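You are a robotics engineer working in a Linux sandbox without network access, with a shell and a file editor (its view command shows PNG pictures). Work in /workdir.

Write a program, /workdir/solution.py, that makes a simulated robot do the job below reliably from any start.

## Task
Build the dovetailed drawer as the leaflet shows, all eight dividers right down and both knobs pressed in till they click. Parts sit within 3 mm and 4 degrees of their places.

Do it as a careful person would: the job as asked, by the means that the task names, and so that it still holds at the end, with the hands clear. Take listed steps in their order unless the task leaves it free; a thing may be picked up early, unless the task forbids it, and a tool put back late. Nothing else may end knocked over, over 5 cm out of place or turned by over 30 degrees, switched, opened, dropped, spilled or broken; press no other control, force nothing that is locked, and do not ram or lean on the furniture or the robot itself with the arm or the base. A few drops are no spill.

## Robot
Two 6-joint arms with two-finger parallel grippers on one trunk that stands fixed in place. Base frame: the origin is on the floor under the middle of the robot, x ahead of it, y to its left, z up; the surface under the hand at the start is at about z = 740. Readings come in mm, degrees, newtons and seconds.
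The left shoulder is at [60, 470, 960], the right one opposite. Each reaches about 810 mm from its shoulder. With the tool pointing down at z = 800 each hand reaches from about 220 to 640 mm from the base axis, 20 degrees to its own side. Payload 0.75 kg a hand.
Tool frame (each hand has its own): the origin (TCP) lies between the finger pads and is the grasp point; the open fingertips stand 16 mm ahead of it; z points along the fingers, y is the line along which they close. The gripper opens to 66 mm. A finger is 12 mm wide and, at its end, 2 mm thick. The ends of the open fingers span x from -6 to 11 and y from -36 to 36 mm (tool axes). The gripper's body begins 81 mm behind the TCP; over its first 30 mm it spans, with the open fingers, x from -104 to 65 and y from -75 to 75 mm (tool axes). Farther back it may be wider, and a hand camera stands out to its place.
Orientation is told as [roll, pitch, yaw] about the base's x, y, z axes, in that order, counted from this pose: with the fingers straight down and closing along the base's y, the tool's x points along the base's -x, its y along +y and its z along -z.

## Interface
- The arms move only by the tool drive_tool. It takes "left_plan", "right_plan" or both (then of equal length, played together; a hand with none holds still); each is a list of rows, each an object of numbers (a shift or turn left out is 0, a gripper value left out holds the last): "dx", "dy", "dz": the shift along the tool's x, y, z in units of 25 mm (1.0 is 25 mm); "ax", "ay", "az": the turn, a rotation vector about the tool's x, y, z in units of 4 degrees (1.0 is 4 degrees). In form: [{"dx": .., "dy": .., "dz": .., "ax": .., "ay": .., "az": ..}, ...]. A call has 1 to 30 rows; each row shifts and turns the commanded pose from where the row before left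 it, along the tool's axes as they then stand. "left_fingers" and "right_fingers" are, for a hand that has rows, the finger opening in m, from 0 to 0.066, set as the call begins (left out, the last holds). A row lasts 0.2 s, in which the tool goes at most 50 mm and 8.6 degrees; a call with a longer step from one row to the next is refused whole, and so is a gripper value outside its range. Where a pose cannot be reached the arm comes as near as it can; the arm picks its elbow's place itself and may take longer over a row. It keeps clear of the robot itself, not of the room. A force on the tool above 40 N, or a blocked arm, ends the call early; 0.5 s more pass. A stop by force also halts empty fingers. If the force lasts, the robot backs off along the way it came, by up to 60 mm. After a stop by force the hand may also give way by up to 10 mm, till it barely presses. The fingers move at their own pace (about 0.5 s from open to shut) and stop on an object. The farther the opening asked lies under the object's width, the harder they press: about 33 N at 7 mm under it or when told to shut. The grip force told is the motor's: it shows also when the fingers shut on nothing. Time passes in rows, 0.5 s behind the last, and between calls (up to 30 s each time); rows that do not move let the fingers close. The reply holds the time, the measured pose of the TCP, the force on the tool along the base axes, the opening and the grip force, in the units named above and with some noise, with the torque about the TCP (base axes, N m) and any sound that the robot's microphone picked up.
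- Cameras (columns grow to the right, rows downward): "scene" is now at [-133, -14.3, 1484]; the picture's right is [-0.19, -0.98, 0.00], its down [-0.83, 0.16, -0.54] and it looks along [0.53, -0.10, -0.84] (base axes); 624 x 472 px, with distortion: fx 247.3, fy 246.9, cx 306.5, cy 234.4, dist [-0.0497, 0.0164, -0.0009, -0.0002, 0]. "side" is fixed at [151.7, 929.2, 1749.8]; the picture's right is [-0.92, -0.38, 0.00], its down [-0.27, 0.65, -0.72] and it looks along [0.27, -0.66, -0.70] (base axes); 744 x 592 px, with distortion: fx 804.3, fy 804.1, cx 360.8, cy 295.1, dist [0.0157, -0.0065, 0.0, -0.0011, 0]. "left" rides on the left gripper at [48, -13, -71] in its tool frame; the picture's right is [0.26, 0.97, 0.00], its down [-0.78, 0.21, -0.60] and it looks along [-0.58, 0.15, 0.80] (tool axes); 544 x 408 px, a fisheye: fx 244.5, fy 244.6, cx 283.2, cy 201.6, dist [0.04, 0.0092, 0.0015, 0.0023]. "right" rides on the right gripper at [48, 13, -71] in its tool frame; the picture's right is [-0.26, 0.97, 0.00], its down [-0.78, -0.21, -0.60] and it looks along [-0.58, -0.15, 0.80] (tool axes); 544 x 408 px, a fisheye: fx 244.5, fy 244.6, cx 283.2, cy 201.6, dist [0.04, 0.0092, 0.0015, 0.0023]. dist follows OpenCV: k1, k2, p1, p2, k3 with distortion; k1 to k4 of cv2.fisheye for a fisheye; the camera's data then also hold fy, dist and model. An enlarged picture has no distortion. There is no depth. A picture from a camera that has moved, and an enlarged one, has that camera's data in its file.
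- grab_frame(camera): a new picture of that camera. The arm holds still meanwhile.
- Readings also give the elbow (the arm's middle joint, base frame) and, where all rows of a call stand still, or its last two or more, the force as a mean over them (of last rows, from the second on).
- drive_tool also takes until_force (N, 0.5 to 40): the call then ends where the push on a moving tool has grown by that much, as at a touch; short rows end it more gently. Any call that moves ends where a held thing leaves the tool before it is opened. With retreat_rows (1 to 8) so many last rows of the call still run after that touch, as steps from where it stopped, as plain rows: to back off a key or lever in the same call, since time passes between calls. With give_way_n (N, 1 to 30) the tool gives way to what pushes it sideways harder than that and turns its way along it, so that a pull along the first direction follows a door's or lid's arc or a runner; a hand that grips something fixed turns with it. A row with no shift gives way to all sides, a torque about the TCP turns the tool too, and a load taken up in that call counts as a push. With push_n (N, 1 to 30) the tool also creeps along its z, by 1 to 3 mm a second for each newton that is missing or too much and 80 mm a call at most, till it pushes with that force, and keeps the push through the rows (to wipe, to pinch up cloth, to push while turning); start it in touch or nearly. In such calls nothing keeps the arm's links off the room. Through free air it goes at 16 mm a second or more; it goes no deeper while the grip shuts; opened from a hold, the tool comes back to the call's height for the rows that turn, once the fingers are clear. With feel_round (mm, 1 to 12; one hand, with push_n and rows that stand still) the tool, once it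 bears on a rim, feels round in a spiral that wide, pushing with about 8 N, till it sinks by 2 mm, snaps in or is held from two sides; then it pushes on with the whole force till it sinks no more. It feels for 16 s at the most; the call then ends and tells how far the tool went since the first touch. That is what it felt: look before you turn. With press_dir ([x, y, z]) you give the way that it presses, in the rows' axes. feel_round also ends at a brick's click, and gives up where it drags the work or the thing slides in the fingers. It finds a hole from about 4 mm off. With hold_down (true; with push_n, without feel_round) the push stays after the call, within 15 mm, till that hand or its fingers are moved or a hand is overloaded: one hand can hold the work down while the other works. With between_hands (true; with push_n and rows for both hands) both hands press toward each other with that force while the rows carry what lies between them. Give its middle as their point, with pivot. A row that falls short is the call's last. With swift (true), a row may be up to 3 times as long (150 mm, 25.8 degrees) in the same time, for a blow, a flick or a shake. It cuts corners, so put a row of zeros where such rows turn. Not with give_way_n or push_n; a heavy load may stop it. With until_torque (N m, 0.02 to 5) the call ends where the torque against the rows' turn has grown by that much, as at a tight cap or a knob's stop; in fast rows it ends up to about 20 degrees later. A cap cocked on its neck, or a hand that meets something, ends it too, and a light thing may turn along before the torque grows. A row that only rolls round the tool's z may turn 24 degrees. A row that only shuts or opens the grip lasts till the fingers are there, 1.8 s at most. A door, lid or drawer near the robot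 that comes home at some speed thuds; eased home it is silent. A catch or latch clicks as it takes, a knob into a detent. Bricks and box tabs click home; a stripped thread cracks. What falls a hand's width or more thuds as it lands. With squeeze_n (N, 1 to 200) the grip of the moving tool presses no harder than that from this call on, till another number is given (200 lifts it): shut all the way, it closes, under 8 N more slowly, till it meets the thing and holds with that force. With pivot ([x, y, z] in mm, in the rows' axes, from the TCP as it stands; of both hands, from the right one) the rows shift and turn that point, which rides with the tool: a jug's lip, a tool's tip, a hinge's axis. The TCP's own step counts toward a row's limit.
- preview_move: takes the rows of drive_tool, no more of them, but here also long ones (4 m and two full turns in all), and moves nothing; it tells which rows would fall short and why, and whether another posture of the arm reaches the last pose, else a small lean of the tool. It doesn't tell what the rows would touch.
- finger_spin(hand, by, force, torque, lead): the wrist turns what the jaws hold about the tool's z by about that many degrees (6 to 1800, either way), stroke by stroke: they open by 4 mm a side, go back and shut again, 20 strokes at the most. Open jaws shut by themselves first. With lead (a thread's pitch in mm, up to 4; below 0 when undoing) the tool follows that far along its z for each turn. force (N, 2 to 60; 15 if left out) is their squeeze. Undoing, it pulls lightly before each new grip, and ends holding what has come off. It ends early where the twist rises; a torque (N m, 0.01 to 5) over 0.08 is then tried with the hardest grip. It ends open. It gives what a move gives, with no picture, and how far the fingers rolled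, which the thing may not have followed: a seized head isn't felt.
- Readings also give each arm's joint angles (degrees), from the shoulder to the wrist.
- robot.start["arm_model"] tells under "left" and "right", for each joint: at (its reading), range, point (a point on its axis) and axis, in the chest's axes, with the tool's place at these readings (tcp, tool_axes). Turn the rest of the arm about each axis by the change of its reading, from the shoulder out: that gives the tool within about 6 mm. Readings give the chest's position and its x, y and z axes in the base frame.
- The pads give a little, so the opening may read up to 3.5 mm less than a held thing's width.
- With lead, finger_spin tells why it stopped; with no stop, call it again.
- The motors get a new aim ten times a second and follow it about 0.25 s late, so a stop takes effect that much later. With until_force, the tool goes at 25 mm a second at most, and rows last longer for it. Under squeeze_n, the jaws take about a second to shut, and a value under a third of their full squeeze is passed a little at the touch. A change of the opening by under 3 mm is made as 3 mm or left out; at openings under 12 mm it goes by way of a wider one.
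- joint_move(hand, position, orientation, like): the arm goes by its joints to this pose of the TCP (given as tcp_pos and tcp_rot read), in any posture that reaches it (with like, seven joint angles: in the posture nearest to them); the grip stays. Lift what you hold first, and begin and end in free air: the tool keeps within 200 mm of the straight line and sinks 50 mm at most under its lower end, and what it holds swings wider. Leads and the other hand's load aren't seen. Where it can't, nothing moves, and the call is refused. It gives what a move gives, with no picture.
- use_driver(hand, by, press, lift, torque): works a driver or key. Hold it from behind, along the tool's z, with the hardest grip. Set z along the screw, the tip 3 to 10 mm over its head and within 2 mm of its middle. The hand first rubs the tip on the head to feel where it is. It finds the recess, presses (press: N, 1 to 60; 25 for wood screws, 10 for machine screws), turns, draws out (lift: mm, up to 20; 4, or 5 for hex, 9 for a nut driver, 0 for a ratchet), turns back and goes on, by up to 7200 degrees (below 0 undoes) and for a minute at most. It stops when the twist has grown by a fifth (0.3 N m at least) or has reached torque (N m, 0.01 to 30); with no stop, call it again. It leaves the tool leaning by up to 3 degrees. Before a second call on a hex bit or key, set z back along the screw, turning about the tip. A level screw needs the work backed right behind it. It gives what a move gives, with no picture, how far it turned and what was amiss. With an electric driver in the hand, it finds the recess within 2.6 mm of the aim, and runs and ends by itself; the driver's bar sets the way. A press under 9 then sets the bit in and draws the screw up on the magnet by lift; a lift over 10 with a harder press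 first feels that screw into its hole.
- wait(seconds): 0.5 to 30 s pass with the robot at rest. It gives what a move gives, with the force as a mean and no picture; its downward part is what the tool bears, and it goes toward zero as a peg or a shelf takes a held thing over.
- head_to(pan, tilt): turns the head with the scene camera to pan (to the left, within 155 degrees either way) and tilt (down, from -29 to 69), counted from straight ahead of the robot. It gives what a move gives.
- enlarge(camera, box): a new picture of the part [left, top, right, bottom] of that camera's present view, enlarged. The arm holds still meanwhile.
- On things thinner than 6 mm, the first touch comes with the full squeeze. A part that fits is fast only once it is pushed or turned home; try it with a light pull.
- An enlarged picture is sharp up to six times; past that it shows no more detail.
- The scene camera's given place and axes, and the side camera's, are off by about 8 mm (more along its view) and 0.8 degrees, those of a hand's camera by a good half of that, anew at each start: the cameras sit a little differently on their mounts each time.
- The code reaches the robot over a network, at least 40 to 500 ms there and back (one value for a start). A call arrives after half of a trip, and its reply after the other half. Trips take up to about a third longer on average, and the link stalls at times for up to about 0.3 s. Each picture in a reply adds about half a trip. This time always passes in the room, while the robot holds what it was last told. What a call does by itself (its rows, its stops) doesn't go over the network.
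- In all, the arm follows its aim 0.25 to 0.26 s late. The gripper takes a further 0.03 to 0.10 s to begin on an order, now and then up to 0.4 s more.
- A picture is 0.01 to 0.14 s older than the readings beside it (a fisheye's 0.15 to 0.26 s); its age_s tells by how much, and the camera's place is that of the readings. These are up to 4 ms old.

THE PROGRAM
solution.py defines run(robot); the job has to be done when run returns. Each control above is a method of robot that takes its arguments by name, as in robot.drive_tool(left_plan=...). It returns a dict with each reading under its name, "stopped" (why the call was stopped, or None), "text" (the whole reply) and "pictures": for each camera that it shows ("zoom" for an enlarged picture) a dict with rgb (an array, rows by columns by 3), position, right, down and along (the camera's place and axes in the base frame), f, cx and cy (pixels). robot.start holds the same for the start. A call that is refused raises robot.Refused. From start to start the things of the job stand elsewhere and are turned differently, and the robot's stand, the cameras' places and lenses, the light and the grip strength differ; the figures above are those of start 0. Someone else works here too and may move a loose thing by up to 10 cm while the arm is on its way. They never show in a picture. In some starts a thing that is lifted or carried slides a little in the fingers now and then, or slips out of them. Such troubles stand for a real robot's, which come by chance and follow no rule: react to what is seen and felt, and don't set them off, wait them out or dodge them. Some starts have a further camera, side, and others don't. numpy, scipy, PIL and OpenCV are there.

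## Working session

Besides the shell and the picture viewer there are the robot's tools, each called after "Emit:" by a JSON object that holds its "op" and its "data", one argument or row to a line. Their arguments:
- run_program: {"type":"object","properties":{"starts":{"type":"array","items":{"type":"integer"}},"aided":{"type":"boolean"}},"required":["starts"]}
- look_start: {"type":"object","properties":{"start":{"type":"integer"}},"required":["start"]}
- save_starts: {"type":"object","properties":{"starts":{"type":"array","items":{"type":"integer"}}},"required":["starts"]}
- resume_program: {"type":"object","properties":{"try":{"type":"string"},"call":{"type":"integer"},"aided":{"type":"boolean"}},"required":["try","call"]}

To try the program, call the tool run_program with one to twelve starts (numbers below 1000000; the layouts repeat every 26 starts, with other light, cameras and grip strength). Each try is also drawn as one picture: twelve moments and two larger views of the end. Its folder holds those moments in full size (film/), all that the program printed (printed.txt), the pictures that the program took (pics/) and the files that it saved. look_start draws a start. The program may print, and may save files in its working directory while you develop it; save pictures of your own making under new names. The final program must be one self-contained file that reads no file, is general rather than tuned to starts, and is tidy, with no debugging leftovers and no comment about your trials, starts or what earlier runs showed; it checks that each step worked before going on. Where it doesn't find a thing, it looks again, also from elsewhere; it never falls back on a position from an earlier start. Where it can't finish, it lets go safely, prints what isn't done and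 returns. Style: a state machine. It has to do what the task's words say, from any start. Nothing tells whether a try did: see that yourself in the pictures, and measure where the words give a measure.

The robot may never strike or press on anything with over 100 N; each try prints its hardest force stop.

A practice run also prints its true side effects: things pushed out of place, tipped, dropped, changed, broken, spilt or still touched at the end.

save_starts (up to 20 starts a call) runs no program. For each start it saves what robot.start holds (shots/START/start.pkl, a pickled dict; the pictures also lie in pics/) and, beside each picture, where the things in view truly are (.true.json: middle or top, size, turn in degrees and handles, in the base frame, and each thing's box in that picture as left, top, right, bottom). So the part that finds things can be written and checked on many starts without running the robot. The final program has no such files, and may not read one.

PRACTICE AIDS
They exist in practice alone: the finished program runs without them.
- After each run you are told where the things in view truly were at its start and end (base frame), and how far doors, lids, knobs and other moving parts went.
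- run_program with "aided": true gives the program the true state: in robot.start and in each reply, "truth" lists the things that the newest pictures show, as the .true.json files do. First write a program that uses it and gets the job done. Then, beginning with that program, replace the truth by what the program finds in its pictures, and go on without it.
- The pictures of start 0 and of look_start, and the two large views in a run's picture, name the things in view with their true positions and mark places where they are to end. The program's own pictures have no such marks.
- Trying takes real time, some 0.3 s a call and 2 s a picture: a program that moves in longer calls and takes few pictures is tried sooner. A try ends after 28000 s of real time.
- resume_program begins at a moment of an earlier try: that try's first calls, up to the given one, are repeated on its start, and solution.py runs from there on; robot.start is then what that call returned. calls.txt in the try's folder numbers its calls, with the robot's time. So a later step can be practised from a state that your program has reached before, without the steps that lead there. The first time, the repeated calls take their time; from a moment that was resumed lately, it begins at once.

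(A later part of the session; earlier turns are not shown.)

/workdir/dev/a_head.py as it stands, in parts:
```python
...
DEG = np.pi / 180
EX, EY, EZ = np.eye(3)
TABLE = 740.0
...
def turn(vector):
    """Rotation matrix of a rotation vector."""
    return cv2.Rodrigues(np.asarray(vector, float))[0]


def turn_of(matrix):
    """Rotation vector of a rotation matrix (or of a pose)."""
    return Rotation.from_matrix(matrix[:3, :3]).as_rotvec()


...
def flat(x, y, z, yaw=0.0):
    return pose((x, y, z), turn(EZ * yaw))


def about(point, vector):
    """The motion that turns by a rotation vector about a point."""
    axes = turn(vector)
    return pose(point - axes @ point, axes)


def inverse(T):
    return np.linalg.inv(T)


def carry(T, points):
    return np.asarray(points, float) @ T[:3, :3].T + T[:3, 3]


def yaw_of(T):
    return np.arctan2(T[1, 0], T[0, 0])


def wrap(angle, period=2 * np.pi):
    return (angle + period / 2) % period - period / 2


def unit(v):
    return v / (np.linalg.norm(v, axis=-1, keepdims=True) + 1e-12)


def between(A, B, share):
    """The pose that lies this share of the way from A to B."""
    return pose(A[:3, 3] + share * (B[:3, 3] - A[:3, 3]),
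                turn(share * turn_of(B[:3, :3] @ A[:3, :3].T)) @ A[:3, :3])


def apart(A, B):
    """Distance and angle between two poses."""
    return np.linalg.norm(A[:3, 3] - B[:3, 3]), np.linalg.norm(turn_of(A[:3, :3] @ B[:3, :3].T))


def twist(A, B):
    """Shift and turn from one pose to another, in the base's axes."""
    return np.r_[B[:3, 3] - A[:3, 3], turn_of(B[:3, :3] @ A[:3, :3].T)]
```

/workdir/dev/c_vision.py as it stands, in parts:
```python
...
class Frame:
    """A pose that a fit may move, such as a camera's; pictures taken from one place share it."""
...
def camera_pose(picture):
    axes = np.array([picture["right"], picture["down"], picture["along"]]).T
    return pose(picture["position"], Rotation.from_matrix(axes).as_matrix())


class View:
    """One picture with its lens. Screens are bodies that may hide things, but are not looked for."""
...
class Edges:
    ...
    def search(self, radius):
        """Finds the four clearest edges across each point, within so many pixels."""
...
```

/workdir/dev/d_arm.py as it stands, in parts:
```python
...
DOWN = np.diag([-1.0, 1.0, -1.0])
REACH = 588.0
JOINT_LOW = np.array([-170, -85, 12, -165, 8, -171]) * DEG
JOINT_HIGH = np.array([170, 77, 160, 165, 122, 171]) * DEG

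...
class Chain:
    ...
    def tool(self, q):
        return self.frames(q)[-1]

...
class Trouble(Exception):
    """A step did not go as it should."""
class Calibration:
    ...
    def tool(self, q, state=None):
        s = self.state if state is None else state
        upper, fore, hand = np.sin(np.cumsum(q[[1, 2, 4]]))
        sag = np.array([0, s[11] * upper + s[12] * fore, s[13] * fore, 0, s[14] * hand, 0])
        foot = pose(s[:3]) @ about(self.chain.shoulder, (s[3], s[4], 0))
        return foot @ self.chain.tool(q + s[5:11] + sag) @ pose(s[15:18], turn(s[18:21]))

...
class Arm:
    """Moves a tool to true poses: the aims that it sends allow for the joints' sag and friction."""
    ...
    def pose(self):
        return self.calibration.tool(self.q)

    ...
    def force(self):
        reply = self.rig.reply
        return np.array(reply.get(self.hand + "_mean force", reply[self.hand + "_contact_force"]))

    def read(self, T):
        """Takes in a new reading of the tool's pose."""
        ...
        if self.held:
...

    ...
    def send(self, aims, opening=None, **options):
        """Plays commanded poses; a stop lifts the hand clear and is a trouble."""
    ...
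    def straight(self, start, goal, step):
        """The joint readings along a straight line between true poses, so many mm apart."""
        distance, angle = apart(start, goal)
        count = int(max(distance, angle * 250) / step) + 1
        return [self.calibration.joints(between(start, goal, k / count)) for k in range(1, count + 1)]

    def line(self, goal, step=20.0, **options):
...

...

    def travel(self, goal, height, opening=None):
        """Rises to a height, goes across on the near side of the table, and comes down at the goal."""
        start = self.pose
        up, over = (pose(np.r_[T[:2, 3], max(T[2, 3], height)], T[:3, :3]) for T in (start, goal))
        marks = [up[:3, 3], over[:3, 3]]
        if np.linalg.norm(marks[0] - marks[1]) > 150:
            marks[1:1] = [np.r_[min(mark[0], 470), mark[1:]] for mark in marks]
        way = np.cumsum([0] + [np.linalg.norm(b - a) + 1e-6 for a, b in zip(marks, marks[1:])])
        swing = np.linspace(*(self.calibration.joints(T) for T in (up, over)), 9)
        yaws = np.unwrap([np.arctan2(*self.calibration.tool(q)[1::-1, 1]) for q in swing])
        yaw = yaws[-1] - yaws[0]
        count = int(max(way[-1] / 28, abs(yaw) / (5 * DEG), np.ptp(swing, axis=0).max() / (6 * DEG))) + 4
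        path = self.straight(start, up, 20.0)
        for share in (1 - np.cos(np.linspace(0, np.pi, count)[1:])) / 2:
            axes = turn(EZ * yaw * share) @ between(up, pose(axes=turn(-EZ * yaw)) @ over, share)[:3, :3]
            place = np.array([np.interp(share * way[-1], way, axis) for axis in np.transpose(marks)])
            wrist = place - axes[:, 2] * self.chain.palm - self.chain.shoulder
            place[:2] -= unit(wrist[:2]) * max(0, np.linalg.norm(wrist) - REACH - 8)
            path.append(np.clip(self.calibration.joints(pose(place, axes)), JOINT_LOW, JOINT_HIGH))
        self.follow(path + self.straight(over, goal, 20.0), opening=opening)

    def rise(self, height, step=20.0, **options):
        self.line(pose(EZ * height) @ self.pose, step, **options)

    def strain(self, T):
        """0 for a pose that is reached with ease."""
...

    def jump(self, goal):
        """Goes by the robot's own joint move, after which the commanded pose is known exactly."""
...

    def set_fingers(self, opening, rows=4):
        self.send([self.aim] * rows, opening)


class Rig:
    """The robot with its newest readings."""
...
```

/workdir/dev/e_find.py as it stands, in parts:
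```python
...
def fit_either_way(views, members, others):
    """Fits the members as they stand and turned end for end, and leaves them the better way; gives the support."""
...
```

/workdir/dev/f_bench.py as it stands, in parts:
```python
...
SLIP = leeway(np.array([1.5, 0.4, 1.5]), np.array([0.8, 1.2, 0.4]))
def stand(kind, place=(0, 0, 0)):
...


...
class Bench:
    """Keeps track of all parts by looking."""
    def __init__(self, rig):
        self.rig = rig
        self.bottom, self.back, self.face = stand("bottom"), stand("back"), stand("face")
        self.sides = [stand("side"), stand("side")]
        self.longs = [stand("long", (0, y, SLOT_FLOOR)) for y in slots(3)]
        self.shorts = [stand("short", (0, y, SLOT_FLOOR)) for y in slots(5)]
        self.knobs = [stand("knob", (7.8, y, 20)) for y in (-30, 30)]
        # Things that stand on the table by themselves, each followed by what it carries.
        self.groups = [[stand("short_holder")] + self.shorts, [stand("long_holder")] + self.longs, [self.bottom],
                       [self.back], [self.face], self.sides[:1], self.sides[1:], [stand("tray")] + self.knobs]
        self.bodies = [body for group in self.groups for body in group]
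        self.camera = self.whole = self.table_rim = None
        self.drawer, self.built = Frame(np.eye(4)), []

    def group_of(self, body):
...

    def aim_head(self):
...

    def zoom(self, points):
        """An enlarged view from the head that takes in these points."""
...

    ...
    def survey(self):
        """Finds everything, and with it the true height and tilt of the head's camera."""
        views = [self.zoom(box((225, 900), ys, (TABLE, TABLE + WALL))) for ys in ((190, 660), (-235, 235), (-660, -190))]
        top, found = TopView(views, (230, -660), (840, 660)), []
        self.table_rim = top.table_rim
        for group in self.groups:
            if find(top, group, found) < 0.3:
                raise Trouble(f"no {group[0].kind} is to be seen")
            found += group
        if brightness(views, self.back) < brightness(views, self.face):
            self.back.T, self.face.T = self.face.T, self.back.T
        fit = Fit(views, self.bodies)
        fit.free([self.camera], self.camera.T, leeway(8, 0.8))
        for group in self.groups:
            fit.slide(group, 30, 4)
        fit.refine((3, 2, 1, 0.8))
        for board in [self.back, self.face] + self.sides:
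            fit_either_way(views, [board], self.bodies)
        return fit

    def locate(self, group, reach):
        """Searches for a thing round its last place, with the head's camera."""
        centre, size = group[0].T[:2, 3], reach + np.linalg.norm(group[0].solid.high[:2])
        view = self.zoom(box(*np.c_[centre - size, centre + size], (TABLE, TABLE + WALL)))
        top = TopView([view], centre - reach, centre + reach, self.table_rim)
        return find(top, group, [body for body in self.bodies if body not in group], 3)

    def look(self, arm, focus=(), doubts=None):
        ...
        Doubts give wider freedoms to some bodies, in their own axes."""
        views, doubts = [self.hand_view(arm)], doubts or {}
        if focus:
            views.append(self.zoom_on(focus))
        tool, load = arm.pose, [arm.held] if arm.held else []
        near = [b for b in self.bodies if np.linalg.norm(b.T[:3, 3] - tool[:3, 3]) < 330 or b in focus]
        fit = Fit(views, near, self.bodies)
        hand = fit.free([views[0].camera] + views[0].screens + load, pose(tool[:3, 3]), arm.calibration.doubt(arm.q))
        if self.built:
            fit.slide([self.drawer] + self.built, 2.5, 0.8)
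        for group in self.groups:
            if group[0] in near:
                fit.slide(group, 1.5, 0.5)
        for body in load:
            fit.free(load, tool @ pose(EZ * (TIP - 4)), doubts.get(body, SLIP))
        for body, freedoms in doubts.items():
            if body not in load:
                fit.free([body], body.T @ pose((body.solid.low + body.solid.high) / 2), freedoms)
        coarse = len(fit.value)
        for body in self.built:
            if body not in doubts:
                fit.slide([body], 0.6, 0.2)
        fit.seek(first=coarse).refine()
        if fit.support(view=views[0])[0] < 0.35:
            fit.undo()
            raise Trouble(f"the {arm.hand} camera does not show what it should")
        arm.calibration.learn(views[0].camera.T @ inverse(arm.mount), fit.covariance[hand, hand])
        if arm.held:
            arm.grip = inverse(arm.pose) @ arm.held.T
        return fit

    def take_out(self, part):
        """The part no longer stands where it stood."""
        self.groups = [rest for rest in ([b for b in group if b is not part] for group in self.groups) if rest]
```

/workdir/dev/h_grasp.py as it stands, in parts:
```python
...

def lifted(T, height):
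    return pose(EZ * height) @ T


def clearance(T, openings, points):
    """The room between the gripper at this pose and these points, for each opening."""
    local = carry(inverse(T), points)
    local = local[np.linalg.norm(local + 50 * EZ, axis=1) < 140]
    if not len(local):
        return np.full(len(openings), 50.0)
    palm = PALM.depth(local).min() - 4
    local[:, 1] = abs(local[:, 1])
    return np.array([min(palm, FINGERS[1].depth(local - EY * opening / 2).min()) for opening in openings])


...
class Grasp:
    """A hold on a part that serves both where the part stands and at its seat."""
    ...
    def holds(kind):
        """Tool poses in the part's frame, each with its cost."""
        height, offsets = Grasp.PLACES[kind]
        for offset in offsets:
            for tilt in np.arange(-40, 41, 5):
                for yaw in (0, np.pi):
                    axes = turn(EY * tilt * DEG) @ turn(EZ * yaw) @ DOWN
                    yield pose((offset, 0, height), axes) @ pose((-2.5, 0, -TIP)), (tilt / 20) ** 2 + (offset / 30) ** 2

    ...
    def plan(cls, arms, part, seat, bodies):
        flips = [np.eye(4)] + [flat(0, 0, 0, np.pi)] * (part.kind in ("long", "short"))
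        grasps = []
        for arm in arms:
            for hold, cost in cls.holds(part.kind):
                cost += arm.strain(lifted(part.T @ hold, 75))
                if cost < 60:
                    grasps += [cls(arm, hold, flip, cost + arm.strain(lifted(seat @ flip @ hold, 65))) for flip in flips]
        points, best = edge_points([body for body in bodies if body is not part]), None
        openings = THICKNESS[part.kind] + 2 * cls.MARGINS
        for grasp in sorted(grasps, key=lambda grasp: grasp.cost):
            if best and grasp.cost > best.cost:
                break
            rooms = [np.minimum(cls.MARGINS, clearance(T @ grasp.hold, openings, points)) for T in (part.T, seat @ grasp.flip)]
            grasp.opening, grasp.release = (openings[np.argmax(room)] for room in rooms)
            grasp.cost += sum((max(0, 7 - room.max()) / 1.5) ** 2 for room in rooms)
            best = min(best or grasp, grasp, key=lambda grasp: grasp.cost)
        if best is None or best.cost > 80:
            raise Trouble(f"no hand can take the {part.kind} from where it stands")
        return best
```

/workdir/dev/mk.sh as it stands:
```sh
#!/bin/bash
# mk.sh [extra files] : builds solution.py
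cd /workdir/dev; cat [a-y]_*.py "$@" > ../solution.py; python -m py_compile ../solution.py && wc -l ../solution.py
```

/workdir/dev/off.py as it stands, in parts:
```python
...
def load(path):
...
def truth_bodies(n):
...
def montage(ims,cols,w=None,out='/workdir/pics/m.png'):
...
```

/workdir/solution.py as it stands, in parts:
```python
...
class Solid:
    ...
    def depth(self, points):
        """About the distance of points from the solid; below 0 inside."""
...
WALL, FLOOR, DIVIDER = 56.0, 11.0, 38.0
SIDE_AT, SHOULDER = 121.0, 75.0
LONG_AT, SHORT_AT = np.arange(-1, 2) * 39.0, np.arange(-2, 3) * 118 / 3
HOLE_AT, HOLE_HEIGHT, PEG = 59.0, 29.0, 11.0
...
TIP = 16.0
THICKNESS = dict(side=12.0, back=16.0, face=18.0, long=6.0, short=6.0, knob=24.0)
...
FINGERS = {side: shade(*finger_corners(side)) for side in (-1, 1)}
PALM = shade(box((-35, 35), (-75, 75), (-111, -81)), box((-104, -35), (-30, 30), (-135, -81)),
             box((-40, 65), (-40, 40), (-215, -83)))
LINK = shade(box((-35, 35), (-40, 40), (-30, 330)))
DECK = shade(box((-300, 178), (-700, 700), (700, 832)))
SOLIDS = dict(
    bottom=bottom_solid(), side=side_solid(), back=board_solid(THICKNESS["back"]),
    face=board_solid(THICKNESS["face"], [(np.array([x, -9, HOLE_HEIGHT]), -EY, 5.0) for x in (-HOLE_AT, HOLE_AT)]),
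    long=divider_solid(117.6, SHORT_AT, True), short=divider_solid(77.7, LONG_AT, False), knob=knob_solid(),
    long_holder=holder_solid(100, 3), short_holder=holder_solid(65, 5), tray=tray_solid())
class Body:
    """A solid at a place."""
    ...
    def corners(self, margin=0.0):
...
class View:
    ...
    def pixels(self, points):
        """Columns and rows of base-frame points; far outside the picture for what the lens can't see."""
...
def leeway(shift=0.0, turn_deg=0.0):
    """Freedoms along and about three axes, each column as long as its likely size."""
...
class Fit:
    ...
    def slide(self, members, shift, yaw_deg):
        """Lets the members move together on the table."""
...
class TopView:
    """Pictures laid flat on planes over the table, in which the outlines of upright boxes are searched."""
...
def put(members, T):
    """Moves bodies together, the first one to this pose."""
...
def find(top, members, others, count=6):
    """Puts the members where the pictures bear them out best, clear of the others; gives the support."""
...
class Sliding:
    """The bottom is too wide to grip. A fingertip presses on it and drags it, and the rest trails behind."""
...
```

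View /workdir/start0/pics/000_scene.png

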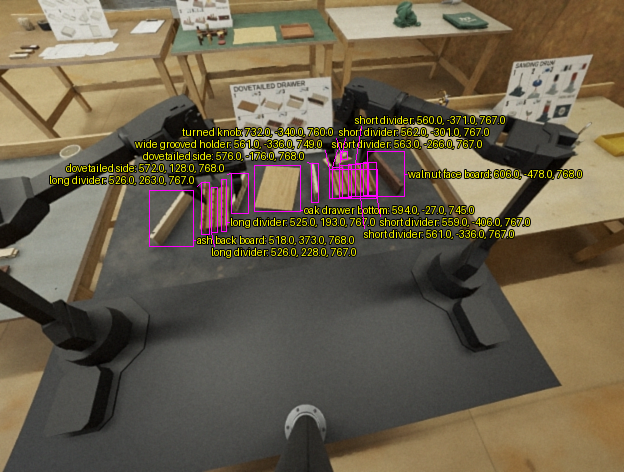

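View /workdir/start0/pics/000_side.png

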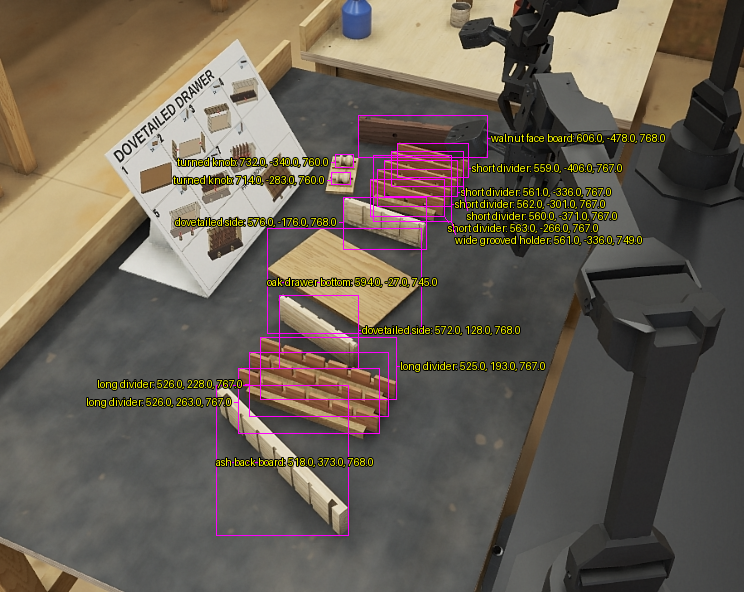

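```bash
cd /workdir/dev; mkdir -p old; mv e[0-9]*.py lib0.py off0.py old_b_shapes.txt fitdims.py old/; 
python - <<'E'
import re
s=open('f_bench.py').read()
s=s.replace("""        self.drawer, self.built = Frame(np.eye(4)), []
""","""        self.built = self.group_of(self.bottom)
""")
s=s.replace("""        if self.built:
            fit.slide([self.drawer] + self.built, 2.5, 0.8)
        for group in self.groups:
            if group[0] in near:
                fit.slide(group, 1.5, 0.5)
""","""        for group in self.groups:
            if any(body in near for body in group):
                fit.slide(group, *((2.5, 0.8) if group is self.built else (1.5, 0.5)))
""")
s=s.replace("""        for body in self.built:
            if body not in doubts:
                fit.slide([body], 0.6, 0.2)
""","""        for body in self.built[1:]:
            if body not in doubts:
                fit.slide([body], 0.6, 0.2)
""")
s=s.replace("""        self.groups = [rest for rest in ([b for b in group if b is not part] for group in self.groups) if rest]
""","""        self.group_of(part).remove(part)
        self.groups = [group for group in self.groups if group]
""")
s=s.replace("""        top = TopView([view], centre - reach, centre + reach, self.table_rim)
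        return find(top, group, [body for body in self.bodies if body not in group], 3)
""","""        top, before = TopView([view], centre - reach, centre + reach, self.table_rim), group[0].T
        support = find(top, group, [body for body in self.bodies if body not in group], 3)
        if apart(before, group[0].T)[1] > np.pi / 2:
            put(group, group[0].T @ flat(0, 0, 0, np.pi))
        return support
""")
open('f_bench.py','w').write(s)

s=open('a_head.py').read()
s=s.replace('''def about(point''','''def lifted(T, height):
    return pose(EZ * height) @ T


def about(point''')
open('a_head.py','w').write(s)

s=open('h_grasp.py').read()
s=s.replace('''def lifted(T, height):
    return pose(EZ * height) @ T


''','')
s=s.replace("np.arange(-40, 41, 5)","np.arange(-55, 56, 5)")
s=s.replace("""    palm = PALM.depth(local).min() - 4
""","""    palm = min(PALM.depth(local).min(), carry(T, np.vstack(PALM.corners))[:, 2].min() - TABLE) - 4
""")
s=s.replace("arm.strain(lifted(part.T @ hold, 75))","arm.strain(lifted(part.T @ hold, 50))")
open('h_grasp.py','w').write(s)

s=open('d_arm.py').read()
a=s.index("    def travel(self"); b=s.index("    def rise(self")
s=s[:a]+'''    def in_reach(self, T):
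        """The pose, drawn toward the shoulder where it lies too far out."""
        wrist = T[:3, 3] - T[:3, 2] * self.chain.palm - self.chain.shoulder
        return pose(-unit(wrist * (1, 1, 0)) * max(0, np.linalg.norm(wrist) - REACH - 8)) @ T

    def lowest(self, T):
        """The height of the lowest point of the fingers and their load, with the tool at this pose."""
        points = [carry(T, EZ * TIP)[None]] + ([Body(self.held.kind, T @ self.grip).corners()] if self.held else [])
        return np.vstack(points)[:, 2].min()

    def overhead(self, T):
        """The pose raised till the hand and its load pass over everything on the table."""
        return lifted(T, max(0, OVERHEAD - self.lowest(T)))

    def travel(self, goal, opening=None):
        """Rises, goes across on the near side of the table, and comes down at the goal."""
        start = self.pose
        up, over = self.overhead(start), self.overhead(goal)
        marks = [up[:3, 3], over[:3, 3]]
        if np.linalg.norm(marks[0] - marks[1]) > 150:
            marks[1:1] = [np.r_[min(mark[0], 470), mark[1:]] for mark in marks]
        way = np.cumsum([0] + [np.linalg.norm(b - a) + 1e-6 for a, b in zip(marks, marks[1:])])
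        swing = np.linspace(*(self.calibration.joints(self.in_reach(T)) for T in (up, over)), 9)
        yaws = np.unwrap([np.arctan2(*self.calibration.tool(q)[1::-1, 1]) for q in swing])
        yaw = yaws[-1] - yaws[0]
        count = int(max(way[-1] / 28, abs(yaw) / (5 * DEG), np.ptp(swing, axis=0).max() / (6 * DEG))) + 4
        path = self.straight(start, up, 20.0)
        for share in (1 - np.cos(np.linspace(0, np.pi, count)[1:])) / 2:
            axes = turn(EZ * yaw * share) @ between(up, pose(axes=turn(-EZ * yaw)) @ over, share)[:3, :3]
            place = np.array([np.interp(share * way[-1], way, axis) for axis in np.transpose(marks)])
            path.append(self.joints(self.overhead(pose(place, axes))))
        self.follow(path + self.straight(over, goal, 20.0), opening=opening)

'''+s[b:]
s=s.replace('''        return [self.calibration.joints(between(start, goal, k / count)) for k in range(1, count + 1)]
''','''        return [self.joints(between(start, goal, k / count)) for k in range(1, count + 1)]

    def joints(self, T):
        return np.clip(self.calibration.joints(self.in_reach(T)), JOINT_LOW, JOINT_HIGH)
''')
s=s.replace("REACH = 588.0\n","REACH = 588.0\nOVERHEAD = TABLE + WALL + 24\n")
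s=s.replace("self.line(pose(EZ * height) @ self.pose, step, **options)","self.line(lifted(self.pose, height), step, **options)")
open('d_arm.py','w').write(s)
E
cat > i_build.py <<'E'


# ---------------------------------------------------------------- the job

class Job:
    """A seat in the drawer, given in the bottom's frame, and the part that is to go there."""

    HOSTS = dict(side=["bottom"], back=["side"], face=["side"], knob=["face"], long=["side"], short=["back", "face"])

    def __init__(self, name, kind, place):
        self.name, self.kind, self.place = name, kind, place
        self.part = self.grasp = None

    def seat(self, built):
        """The seat's pose: each of its ends lies where the part that takes it truly stands."""
        ends, half = [], SOLIDS[self.kind].high[0]
        for end in carry(self.place, [(-half, 0, 0), (half, 0, 0)]):
            host = min((body for body in built if body.kind in self.HOSTS[self.kind]),
                       key=lambda body: np.linalg.norm(body.place[:3, 3] - end))
            ends.append(carry(host.T @ inverse(host.place), end))
        x, y, _ = ends[1] - ends[0]
        return flat(*np.mean(ends, axis=0)[:2], TABLE + self.place[2, 3], np.arctan2(y, x))


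def leaflet():
    """The seats in the leaflet's order. The face goes to the robot's right."""
    quarter, front = np.pi / 2, SHOULDER + THICKNESS["face"]
    return ([Job("the far side", "side", flat(SIDE_AT, 0, 0, quarter)),
             Job("the near side", "side", flat(-SIDE_AT, 0, 0, -quarter)),
             Job("the back", "back", flat(0, SHOULDER + THICKNESS["back"] / 2, 0, np.pi)),
             Job("the face", "face", flat(0, -SHOULDER - THICKNESS["face"] / 2, 0))]
            + [Job(f"knob {k + 1}", "knob", flat(x, -front, HOLE_HEIGHT, quarter)) for k, x in enumerate((HOLE_AT, -HOLE_AT))]
            + [Job(f"long divider {k + 1}", "long", flat(0, y, FLOOR)) for k, y in enumerate(LONG_AT)]
            + [Job(f"short divider {k + 1}", "short", flat(x, 0, FLOOR, quarter)) for k, x in enumerate(SHORT_AT[::-1])])


class Builder:
    """The state machine: each state does a step, checks it, and returns the next state."""

    def __init__(self, robot):
        self.rig = Rig(robot)
        self.bench = Bench(self.rig)
        self.jobs, self.arm, self.drags = leaflet(), None, 0

    @property
    def job(self):
        return self.jobs[0]

    @property
    def seat(self):
        return self.job.seat(self.bench.built) @ self.job.grasp.flip

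    @staticmethod
    def rest_pose(arm):
        return flat(330, arm.side * 560, 1040, arm.side * 20 * DEG) @ pose(axes=DOWN)

    def use(self, arm):
        """Sends the other arm out of the way."""
        if self.arm not in (None, arm):
            self.arm.travel(self.rest_pose(self.arm))
        self.arm = arm
        return arm

    def begin(self):
        for arm in self.rig.arms:
            arm.jump(self.rest_pose(arm))
        self.bench.aim_head()
        return self.survey

    def survey(self):
        self.use(None)
        self.bench.survey()
        return self.slide_bottom

    def slide_bottom(self):
        bottom, drag = self.bench.bottom, Sliding(self.bench).plan()
        if drag is None or self.drags >= 9:
            bottom.T, bottom.place = flat(*bottom.T[:3, 3], wrap(yaw_of(bottom.T), np.pi)), np.eye(4)
            return self.choose
        self.drags += 1
        start, end, expected = drag
        reach = {arm: max(np.linalg.norm((p - arm.chain.shoulder)[:2]) for p in (start, end)) for arm in self.rig.arms}
        arm = self.use(min(reach, key=lambda arm: reach[arm] - 25 * (arm is self.arm)))
        outward = np.arctan2(*((start + end) / 2 - arm.chain.shoulder)[1::-1])
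        axes = turn(EZ * outward) @ turn(-EY * np.arcsin(max(0, reach[arm] - 555) / 216)) @ DOWN
        touch = pose(start, axes) @ pose(-EZ * TIP)
        arm.travel(arm.overhead(touch), opening=0)
        self.bench.look(arm, [bottom])
        arm.line(lifted(touch, 12))
        arm.line(touch, 5, free=False)
        arm.send([arm.aim] * 3, push_n=12)
        shares = np.linspace(0, 1, int(np.linalg.norm(end - start) / 8) + 3)[1:]
        arm.send([pose((end - start) * share) @ arm.aim for share in np.r_[shares, 1]], push_n=12)
        arm.back_off(EZ * 100)
        bottom.T = expected
        self.bench.locate([bottom], 60)
        return self.slide_bottom

    def choose(self):
        if not self.jobs:
            return self.finish
        job, bench, options = self.job, self.bench, []
        for part in bench.bodies:
            if part.kind == job.kind and part not in bench.built:
                grasp = Grasp.plan(self.rig.arms, part, job.seat(bench.built), bench.bodies)
                options += [(grasp, part)] if grasp else []
        if not options:
            raise Trouble(f"no hand can take a part for {job.name}")
        job.grasp, job.part = min(options, key=lambda option: option[0].cost)
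        return self.reach

    def reach(self):
        part, grasp = self.job.part, self.job.grasp
        arm = self.use(grasp.arm)
        arm.travel(arm.overhead(part.T @ grasp.hold), grasp.opening)
        self.bench.look(arm, [part])
        return self.take

    def take(self):
        arm, part, grasp = self.arm, self.job.part, self.job.grasp
        above = part.T[2, 3] + part.solid.high[2] + 6 - arm.lowest(part.T @ grasp.hold)
        arm.line(lifted(part.T @ grasp.hold, above), 10)
        self.bench.look(arm, doubts={part: leeway(np.array([1.5, 0.5, 0]), np.array([0, 0, 0.3]))})
        arm.line(part.T @ grasp.hold, 6)
        arm.set_fingers(0)
        if not -4.5 < arm.opening - THICKNESS[part.kind] < 1.5:
            raise Trouble(f"the fingers missed the {part.kind}")
        self.bench.take_out(part)
        arm.held, arm.grip = part, inverse(grasp.hold)
        arm.line(arm.overhead(arm.pose), 12)
        self.bench.look(arm, doubts={part: 2 * SLIP})
        return self.bring

    def tool_for(self, shift=(0, 0, 0)):
        """The tool's pose at which the held part lies at its seat, shifted in the seat's axes."""
        return self.seat @ pose(shift) @ inverse(self.arm.grip)

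    def offset(self):
        """Where the part lies from its seat, in the seat's axes."""
        T = inverse(self.seat) @ self.job.part.T
        return np.r_[T[:3, 3], turn_of(T)]

    def bring(self):
        arm, kind = self.arm, self.job.kind
        shift = dict(side=-14 * EY, knob=-24 * EX).get(kind, 0 * EX)
        arm.travel(arm.overhead(self.tool_for(shift)))
        self.bench.look(arm, [self.job.part] + self.bench.built, {self.job.part: 2 * SLIP})
        return dict(side=self.push_side, knob=self.start_knob).get(kind, self.slide_down)

    def push_side(self):
        arm = self.arm
        arm.line(self.tool_for((0, -14, 8)), 10)
        self.bench.look(arm, [self.job.part] + self.bench.built)
        arm.line(self.tool_for((0, -9, -1)), 3, free=False)
        self.bench.look(arm)
        arm.follow(arm.straight(self.tool_for((0, -9, -1)), self.tool_for((0, 2, -1)), 2), free=False)
        self.bench.look(arm, [self.job.part] + self.bench.built)
        return self.release

    def slide_down(self):
        arm, job = self.arm, self.job
        entry = WALL - job.place[2, 3]
        out = -1.5 if job.kind in ("back", "face") else 0
        arm.line(self.tool_for((0, out, entry + 6)), 6)
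        self.bench.look(arm, [job.part] + self.bench.built)
        arm.line(self.tool_for((0, out, entry - 4)), 2, free=False)
        if self.offset()[2] > entry - 2:
            raise Trouble(f"{job.name} stands on the rim")
        arm.follow(arm.straight(self.tool_for((0, out, entry - 4)), self.tool_for((0, 0, -2)), 4), free=False)
        self.bench.look(arm, [job.part] + self.bench.built)
        return self.release

    def start_knob(self):
        arm = self.arm
        arm.line(self.tool_for((-20, 0, 4)), 10)
        self.bench.look(arm, [self.job.part])
        arm.line(self.tool_for((-14, 0, 0)), 2)
        self.bench.look(arm)
        arm.line(self.tool_for((0, 0, 0)), 2, free=False)
        self.bench.look(arm)
        return self.release

    def release(self):
        arm, job = self.arm, self.job
        arm.set_fingers(job.grasp.release)
        arm.held, job.part.place = None, job.place @ job.grasp.flip
        self.bench.built.append(job.part)
        arm.line(arm.overhead(arm.pose), 10)
        self.bench.look(arm, self.bench.built, {job.part: leeway(1.5, 0.7)})
        self.jobs.pop(0)
        return self.choose

    def finish(self):
        self.use(None)
        return None


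def run(robot):
    state = Builder(robot).begin
    while state:
        state = state()
E
python - <<'E'
s=open('/workdir/dev/h_grasp.py').read()
s=s.replace('''        if best is None or best.cost > 80:
            raise Trouble(f"no hand can take the {part.kind} from where it stands")
        return best
''','''        return best if best and best.cost < 80 else None
''')
open('/workdir/dev/h_grasp.py','w').write(s)
s=open('/workdir/dev/d_arm.py').read()
s=s.replace('''    def set_fingers(self''','''    def back_off(self, shift):
        """Leaves what the tool has pressed on, from wherever the robot's own pressing has left its aim."""
        self.send([pose(shift * share) @ self.aim for share in np.linspace(0.2, 1, 5)])
        self.jump(self.pose)

    def set_fingers(self''')
open('/workdir/dev/d_arm.py','w').write(s)
E
cat > z_dev.py <<'E'

# ================================================================ dev harness
import pickle,time,io,os,traceback
np.set_printoptions(precision=1,suppress=True,linewidth=200,floatmode='fixed',sign=' ')
D6=np.array([1,1,1,1/DEG,1/DEG,1/DEG])
class Proxy:
    def __init__(s,robot,n): s.r,s.n,s.start,s.Refused=robot,n,robot.start,robot.Refused
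    def __getattr__(s,k):
        f=getattr(s.r,k)
        def g(**a):
            s.n+=1; r=f(**a)
            if r.get('stopped'): print('   STOP',s.n,r['stopped'])
            for key in r:
                if 'sound' in key or 'heard' in key: print('   SOUND',s.n,key,r[key])
            return r
        return g
def _shared():
    d={('solid',k):v for k,v in SOLIDS.items()}
    d.update({('cls',k):v for k,v in globals().items() if isinstance(v,type) and v.__module__==__name__})
    d.update({('f',k):v for k,v in FINGERS.items()}); d.update({('palm',0):PALM,('link',0):LINK,('deck',0):DECK})
    return d
def dump(state,robot,name):
    ids={id(v):k for k,v in _shared().items()}; ids[id(robot)]=('robot',0)
    class P(pickle.Pickler):
        def persistent_id(s,o):
            if isinstance(o,np.ndarray) and o.ndim==3 and o.size>1e5: return ('big',0)
            return ids.get(id(o))
    with open(name,'wb') as f: P(f).dump(state)
def undump(f,robot):
    d=_shared(); d['robot',0]=robot; d['big',0]=None
    class U(pickle.Unpickler):
        def persistent_load(s,k): return d[tuple(k)]
    return U(f).load()
def draw(view,fit):
    im=np.clip(view.rgb,0,255).astype(np.uint8)[:,:,::-1].copy()
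    for e in fit.edges:
        if e.view is view:
            for (u,v),s in zip(view.pixels(e.points()),e.support()):
                cv2.circle(im,(int(u*16),int(v*16)),12,(0,255,0) if s>.5 else (255,255,0) if s>.2 else (0,0,255),-1,cv2.LINE_AA,4)
    return im
CUR={}
def status():
    b=CUR.get('b'); o=''
    try:
        if b.arm and b.arm.held: o=' off '+str(b.offset()*D6)
    except Exception: pass
    return o
_look=Bench.look
def look(self,arm,*a,**k):
    T0,G0,t=arm.pose,arm.grip,time.time(); n=self.rig.robot.n
    if DUMP_LOOKS: dump((self,arm,a,k),self.rig.robot,f'lk_{n:04d}.pkl')
    fit=_look(self,arm,*a,**k)
    part=CUR['b'].jobs[0].part if CUR['b'].jobs else None
    print('  look',n,'corr',twist(T0,arm.pose)*D6,'sup',' '.join('%.2f'%fit.support(view=v)[0] for v in fit.views),*(['part %.2f/%d'%fit.support(part)] if part else []),*(['grip',twist(np.eye(4),arm.grip@inverse(G0))*D6] if arm.held else []),status(),'%.0fs'%(time.time()-t))
    ims=[draw(v,fit) for v in fit.views]; h=ims[0].shape[0]
    cv2.imwrite(f'L_{n:04d}.jpg',np.hstack([cv2.resize(i,(i.shape[1]*h//i.shape[0],h),interpolation=cv2.INTER_AREA) for i in ims]),[1,88])
    return fit
Bench.look=look
_follow=Arm.follow
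def follow(self,path,*a,**k):
    try: _follow(self,path,*a,**k)
    finally:
        if VERBOSE: print('  move',self.rig.robot.n,self.hand[0],len(path),'miss',twist(self.calibration.tool(path[-1]),self.pose)*D6,'F',self.force.round(),'w',self.opening,status())
Arm.follow=follow
VERBOSE=True; DUMP_LOOKS=True; RESUME=None; STOP=lambda b,state:False; PATCH=lambda b,state:state
def run(robot):
    t=time.time()
    if RESUME:
        robot=Proxy(robot,RESUME[1]); state=undump(io.BytesIO(RESUME[0]),robot); b=state.__self__
        state=PATCH(b,state)
    else:
        robot=Proxy(robot,0); b=Builder(robot); state=b.begin
    CUR['b']=b
    while state and not STOP(b,state):
        dump(state,robot,f'ck_{robot.n:04d}_{state.__name__}.pkl')
        print(f'[{robot.n}] {state.__name__}',b.jobs[0].name if b.jobs else '','t=%.0f real=%.0f'%(b.rig.reply['t'],time.time()-t))
        if state.__name__=='reach':
            g=b.job.grasp; print('  grasp',g.arm.hand,'tilt %.0f at %.0f open %.0f/%.0f cost %.1f'%(np.arcsin(g.hold[0,2])/DEG,carry(g.hold,(2.5,0,TIP))[0],g.opening,g.release,g.cost))
        try: state=b.step(state) if hasattr(b,'step') else state()
        except Exception:
            print(traceback.format_exc()[-900:]); break
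    print('END real %.0f'%(time.time()-t),[(p.kind,(twist(p.place,inverse(b.bench.bottom.T)@p.T)*D6)) for p in b.bench.built[1:]] if VERBOSE else '')
E
cat > rs.sh <<'E'
#!/bin/bash
# rs.sh checkpoint.pkl [extra python file] : builds a solution.py that resumes from the checkpoint
cd /workdir; python - "$1" > /tmp/resume.py <<'P'
import sys,base64,zlib,os
f=sys.argv[1]; n=int(os.path.basename(f).split('_')[1])
print("import base64,zlib\nRESUME=(zlib.decompress(base64.b64decode(%r)),%d)"%(base64.b64encode(zlib.compress(open(f,'rb').read())),n))
P
dev/mk.sh z_dev.py /tmp/resume.py $2
E
chmod +x rs.sh; echo 'STOP=lambda b,s: len(b.jobs)<=11' > /tmp/x.py; ./mk.sh z_dev.py /tmp/x.py; head -5 ../runs/015_start5/calls.txt | cut -c1-200; ls ../runs/015_start5 ../runs/015_start5/pics
```

```text
1593 ../solution.py
1 2.4 s joint_move
2 4.6 s joint_move
3 5.9 s head_to
4 6.1 s grab_frame
5 6.5 s enlarge
../runs/015_start5:
L_0.jpg
L_1.jpg
L_2.jpg
calls.txt
film
film.png
pics
printed.txt
solution.py

../runs/015_start5/pics:
000_left.json
000_left.png
000_right.json
000_right.png
000_scene.json
000_scene.png
000_side.json
000_side.png
005_scene.json
005_scene.png
006_zoom.json
006_zoom.png
007_zoom.json
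007_zoom.png
008_zoom.json
008_zoom.png
011_left.json
011_left.png
021_zoom.json
021_zoom.png
026_right.json
026_right.png
035_zoom.json
035_zoom.png
040_left.json
040_left.png
048_zoom.json
048_zoom.png
```

Emit:
{"op": "run_program", "data": {
  "starts": [0]
}}

```text
start 0: the program ran to its end; ended at 8 s after 7 calls; force stops 0; side effects: none; picture: runs/016_start0/film.png
truly, at the start (base frame, mm): oak drawer bottom middle [594.0, -27.0, 745.0], turned -17.0 degrees; dovetailed side middle [572.0, 128.0, 768.0], turned -108.0 degrees; dovetailed side middle [576.0, -176.0, 768.0], turned 85.0 degrees; ash back board middle [518.0, 373.0, 768.0], turned -25.0 degrees; walnut face board middle [606.0, -478.0, 768.0], turned -169.0 degrees; long divider middle [526.0, 263.0, 767.0], turned 0.0 degrees; long divider middle [526.0, 228.0, 767.0], turned 0.0 degrees; long divider middle [525.0, 193.0, 767.0], turned 0.0 degrees; short divider middle [563.0, -266.0, 767.0], turned -2.0 degrees; short divider middle [562.0, -301.0, 767.0], turned -2.0 degrees; short divider middle [561.0, -336.0, 767.0], turned -2.0 degrees; short divider middle [560.0, -371.0, 767.0], turned -2.0 degrees; short divider middle [559.0, -406.0, 767.0], turned -2.0 degrees; turned knob middle [714.0, -283.0, 760.0], turned -72.0 degrees; turned knob middle [732.0, -340.0, 760.0], turned -72.0 degrees; wide grooved holder middle [561.0, -336.0, 749.0], turned -92.0 degrees
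truly, at the end (base frame, mm): oak drawer bottom middle [594.0, -27.0, 745.0], turned -17.0 degrees; dovetailed side middle [572.0, 128.0, 768.0], turned -108.0 degrees; dovetailed side middle [576.0, -176.0, 768.0], turned 85.0 degrees; ash back board middle [518.0, 373.0, 768.0], turned -25.0 degrees; walnut face board middle [606.0, -478.0, 768.0], turned -169.0 degrees; long divider middle [526.0, 263.0, 767.0], turned 0.0 degrees; long divider middle [526.0, 228.0, 767.0], turned 0.0 degrees; long divider middle [525.0, 193.0, 767.0], turned 0.0 degrees; short divider middle [563.0, -266.0, 767.0], turned -2.0 degrees; short divider middle [562.0, -301.0, 767.0], turned -2.0 degrees; short divider middle [561.0, -336.0, 767.0], turned -2.0 degrees; short divider middle [560.0, -371.0, 767.0], turned -2.0 degrees; short divider middle [559.0, -406.0, 767.0], turned -2.0 degrees; turned knob middle [714.0, -283.0, 760.0], turned -72.0 degrees; turned knob middle [732.0, -340.0, 760.0], turned -72.0 degrees; wide grooved holder middle [561.0, -336.0, 749.0], turned -92.0 degrees
[0] begin the far side t=0 real=0
[4] survey the far side t=6 real=4
Traceback (most recent call last):
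  File "solution.py", line 1589, in run
    try: state=b.step(state) if hasattr(b,'step') else state()
                                                       ~~~~~^^
  File "solution.py", line 1381, in survey
    self.bench.survey()
    ~~~~~~~~~~~~~~~~~^^
  File "solution.py", line 1101, in survey
    raise Trouble(f"no {group[0].kind} is to be seen")
<run_path>.Trouble: no side is to be seen

END real 14 []
```

```bash
cd /workdir; ls runs/016_start0/pics; cat /tmp/f1.py; python dev/mont.py 2 620 runs/016_start0/pics/005_scene.png runs/016_start0/pics/00[678]_zoom.png
```

```text
000_left.json
000_left.png
000_right.json
000_right.png
000_scene.json
000_scene.png
000_side.json
000_side.png
005_scene.json
005_scene.png
006_zoom.json
006_zoom.png
007_zoom.json
007_zoom.png
008_zoom.json
008_zoom.png
exec(open('/workdir/dev/off.py').read())
def kit():
    B=lambda k,T=flat(0,0,TABLE): Body(k,T)
    H=flat(0,0,TABLE)
    return [[B('short_holder')]+[B('short',H@pose((0,y,SLOT_FLOOR))) for y in slots(5)],
            [B('long_holder')]+[B('long',H@pose((0,y,SLOT_FLOOR))) for y in slots(3)],
            [B('bottom')],[B('face')],[B('back')],[B('side')],[B('side')],[B('tray')]+[B('knob',H@pose((7.8,y,20))) for y in(-30,30)]]
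ims=[]
for n in map(int,sys.argv[1:]):
    t=time.time()
    ps=[load(f'/workdir/runs/012_start{n}/sv{i}') for i in range(3)]; cam=Camera(camera_pose(ps[0])); views=[View(p,cam) for p in ps]
    top=TopView(views,(250,-640),(800,640)); found=[]; out=[]
    for m in kit():
        s=find(top,m,found); found+=m; out.append((m[0],s))
    t1=time.time()-t
    fit=Fit(views,found); fit.free([cam],cam.T,leeway(8,0.8))
    for b,_ in out:
        i=found.index(b); k={'short_holder':6,'long_holder':4,'tray':3}.get(b.kind,1); fit.slide(found[i:i+k],30,4)
    fit.refine((3,2,1,.8))
    tb=truth_bodies(n); print('start',n,'%.1f s'%t1,'%.1f'%(time.time()-t),fit.value[:6])
    for b,s in out:
        c=min([x for x in tb if x.kind==b.kind or {x.kind,b.kind}=={'back','face'}],key=lambda x:apart(x.T,b.T)[0])
        print('  %-13s %.2f -> %.2f %4d'%(b.kind+('!' if c.kind!=b.kind else ''),s,*fit.support(b)),b.T[:2,3]-c.T[:2,3],'%.1f'%(wrap(yaw_of(b.T)-yaw_of(c.T))/DEG),b.T[:2,3].round(),b.T[:2,1])
    ims+=[draw(v,fit) for v in views]
montage(ims[:9],3)
```

View /workdir/pics/m.png

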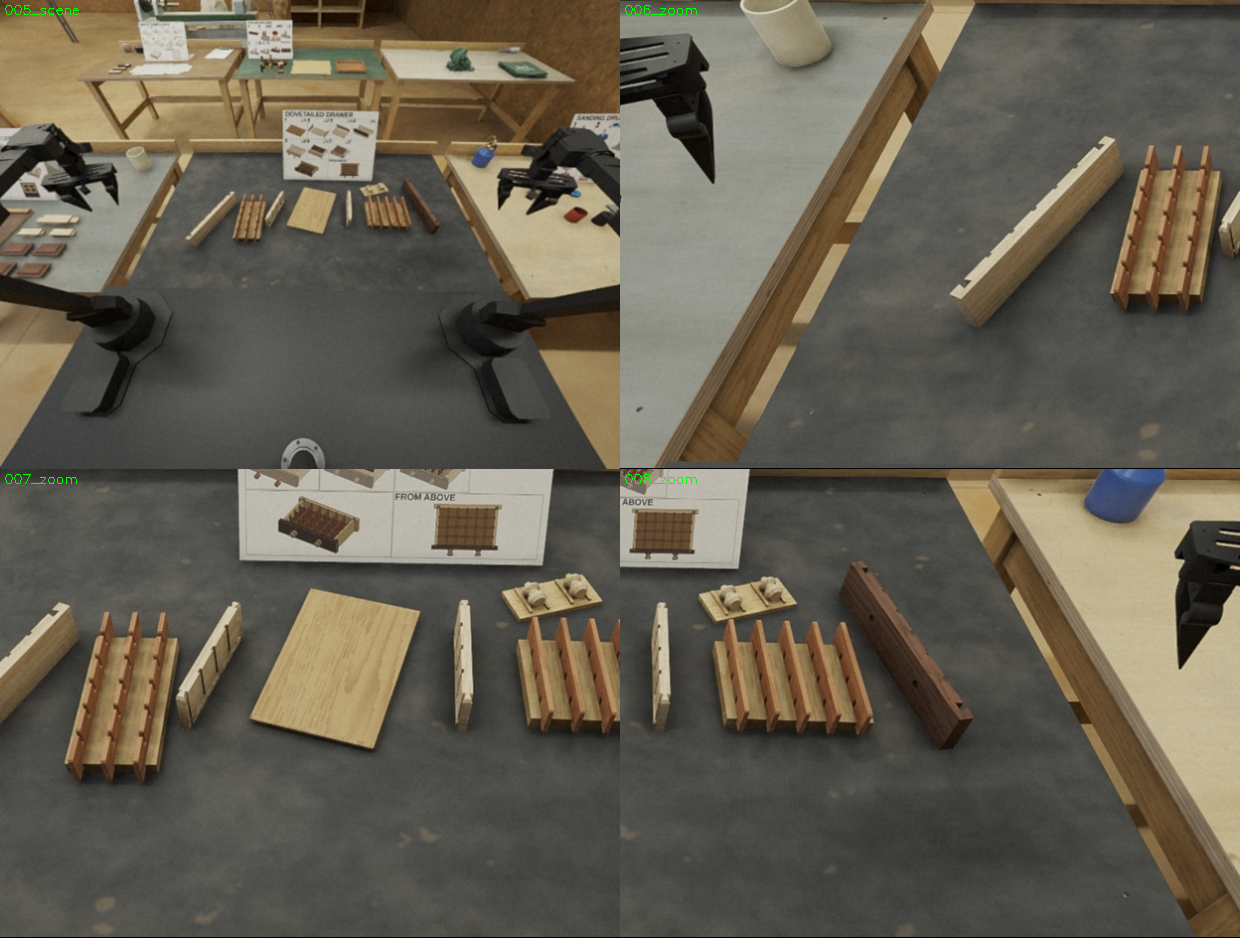

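```bash
cd /workdir; cat > /tmp/sv.py <<'E'
exec(open('/workdir/dev/off.py').read())
from types import SimpleNamespace as NS
_find=find
def find(top,members,others,count=6):
    s=_find(top,members,others,count); print('   ',members[0].kind,'%.2f'%s,members[0].T[:2,3].round(),round(yaw_of(members[0].T)/DEG)); return s
ims=[]
for d in sys.argv[1:]:
    n=int(d.split('start')[1].strip('/')); t=time.time()
    if os.path.exists(d+'/sv0.png'): ps=[load(f'{d}/sv{i}') for i in range(3)]
    else: ps=[load(f[:-4]) for f in sorted(glob.glob(d+'/pics/*zoom.png'))[:3]]
    b=Bench(None); b.camera=Frame(camera_pose(ps[0])); it=iter(ps); b.zoom=lambda pts:View(next(it),b.camera,[Body("deck", np.eye(4), DECK)])
    try: fit=b.survey()
    except Trouble as e: print(d,e); continue
    tb=truth_bodies(n); o=[]
    for g in b.groups:
        x=g[0]; c=min([y for y in tb if y.kind==x.kind],key=lambda y:apart(x.T,y.T)[0])
        per=np.pi if x.kind in('bottom','long_holder','short_holder') else 2*np.pi
        o.append('%s %.2f d%.0f a%.0f'%(x.kind[:5],fit.support(x)[0],apart(x.T,c.T)[0],wrap(yaw_of(x.T)-yaw_of(c.T),per)/DEG))
    print(d[-11:],'%.0fs'%(time.time()-t),' | '.join(o)); ims+=[draw(v,bodies=b.bodies) for v in fit.views]
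if ims: montage(ims[:9],3)
E
python /tmp/sv.py runs/016_start0
```

```text
    short_holder 0.51 [ 547.00 -337.00] -2
    long_holder 0.50 [ 520.00  216.00] 179
    bottom 0.45 [ 555.00   23.00] 72
    back 0.68 [ 508.00  359.00] -26
    face 0.57 [ 590.00 -473.00] -169
    side 0.67 [ 560.00 -179.00] -5
    side 0.27 [ 691.00 -334.00] -74
runs/016_start0 no side is to be seen
```

```bash
cd /workdir; cat > /tmp/sv2.py <<'E'
exec(open('/workdir/dev/off.py').read())
d='runs/016_start0'; ps=[load(f[:-4]) for f in sorted(glob.glob(d+'/pics/*zoom.png'))[:3]]
cam=Frame(camera_pose(ps[0])); views=[View(p,cam) for p in ps]
top=TopView(views,(230,-660),(840,660)); m=[stand('bottom')]
ims=[]
for g in top.search(m,8):
    put(m,g); s=fit_either_way(views,m,[]); print(g[:2,3],round(yaw_of(g)/DEG),'->',m[0].T[:2,3],round(yaw_of(m[0].T)/DEG),'%.2f'%s)
    ims.append(draw(views[1],bodies=m)[80:330,160:480])
montage(ims[:4],2,w=620)
E
python /tmp/sv2.py
```

```text
[578.00 -34.00] 163 -> [586.15 -33.96] -17 0.39
[590.00 -38.00] 163 -> [586.17 -33.98] -17 0.39
[ 562.00   20.00] 72 -> [ 555.24   22.65] 72 0.45
[632.00  -2.00] 73 -> [632.84  -2.38] -107 0.36
[534.00 -68.00] 73 -> [527.31 -66.19] 73 0.28
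[606.00 -90.00] 72 -> [604.83 -90.45] 72 0.25
[ 600.00 -354.00] 176 -> [ 609.79 -347.76] -3 0.35
[644.00 -54.00] 163 -> [623.71 -45.80] 163 0.18
```

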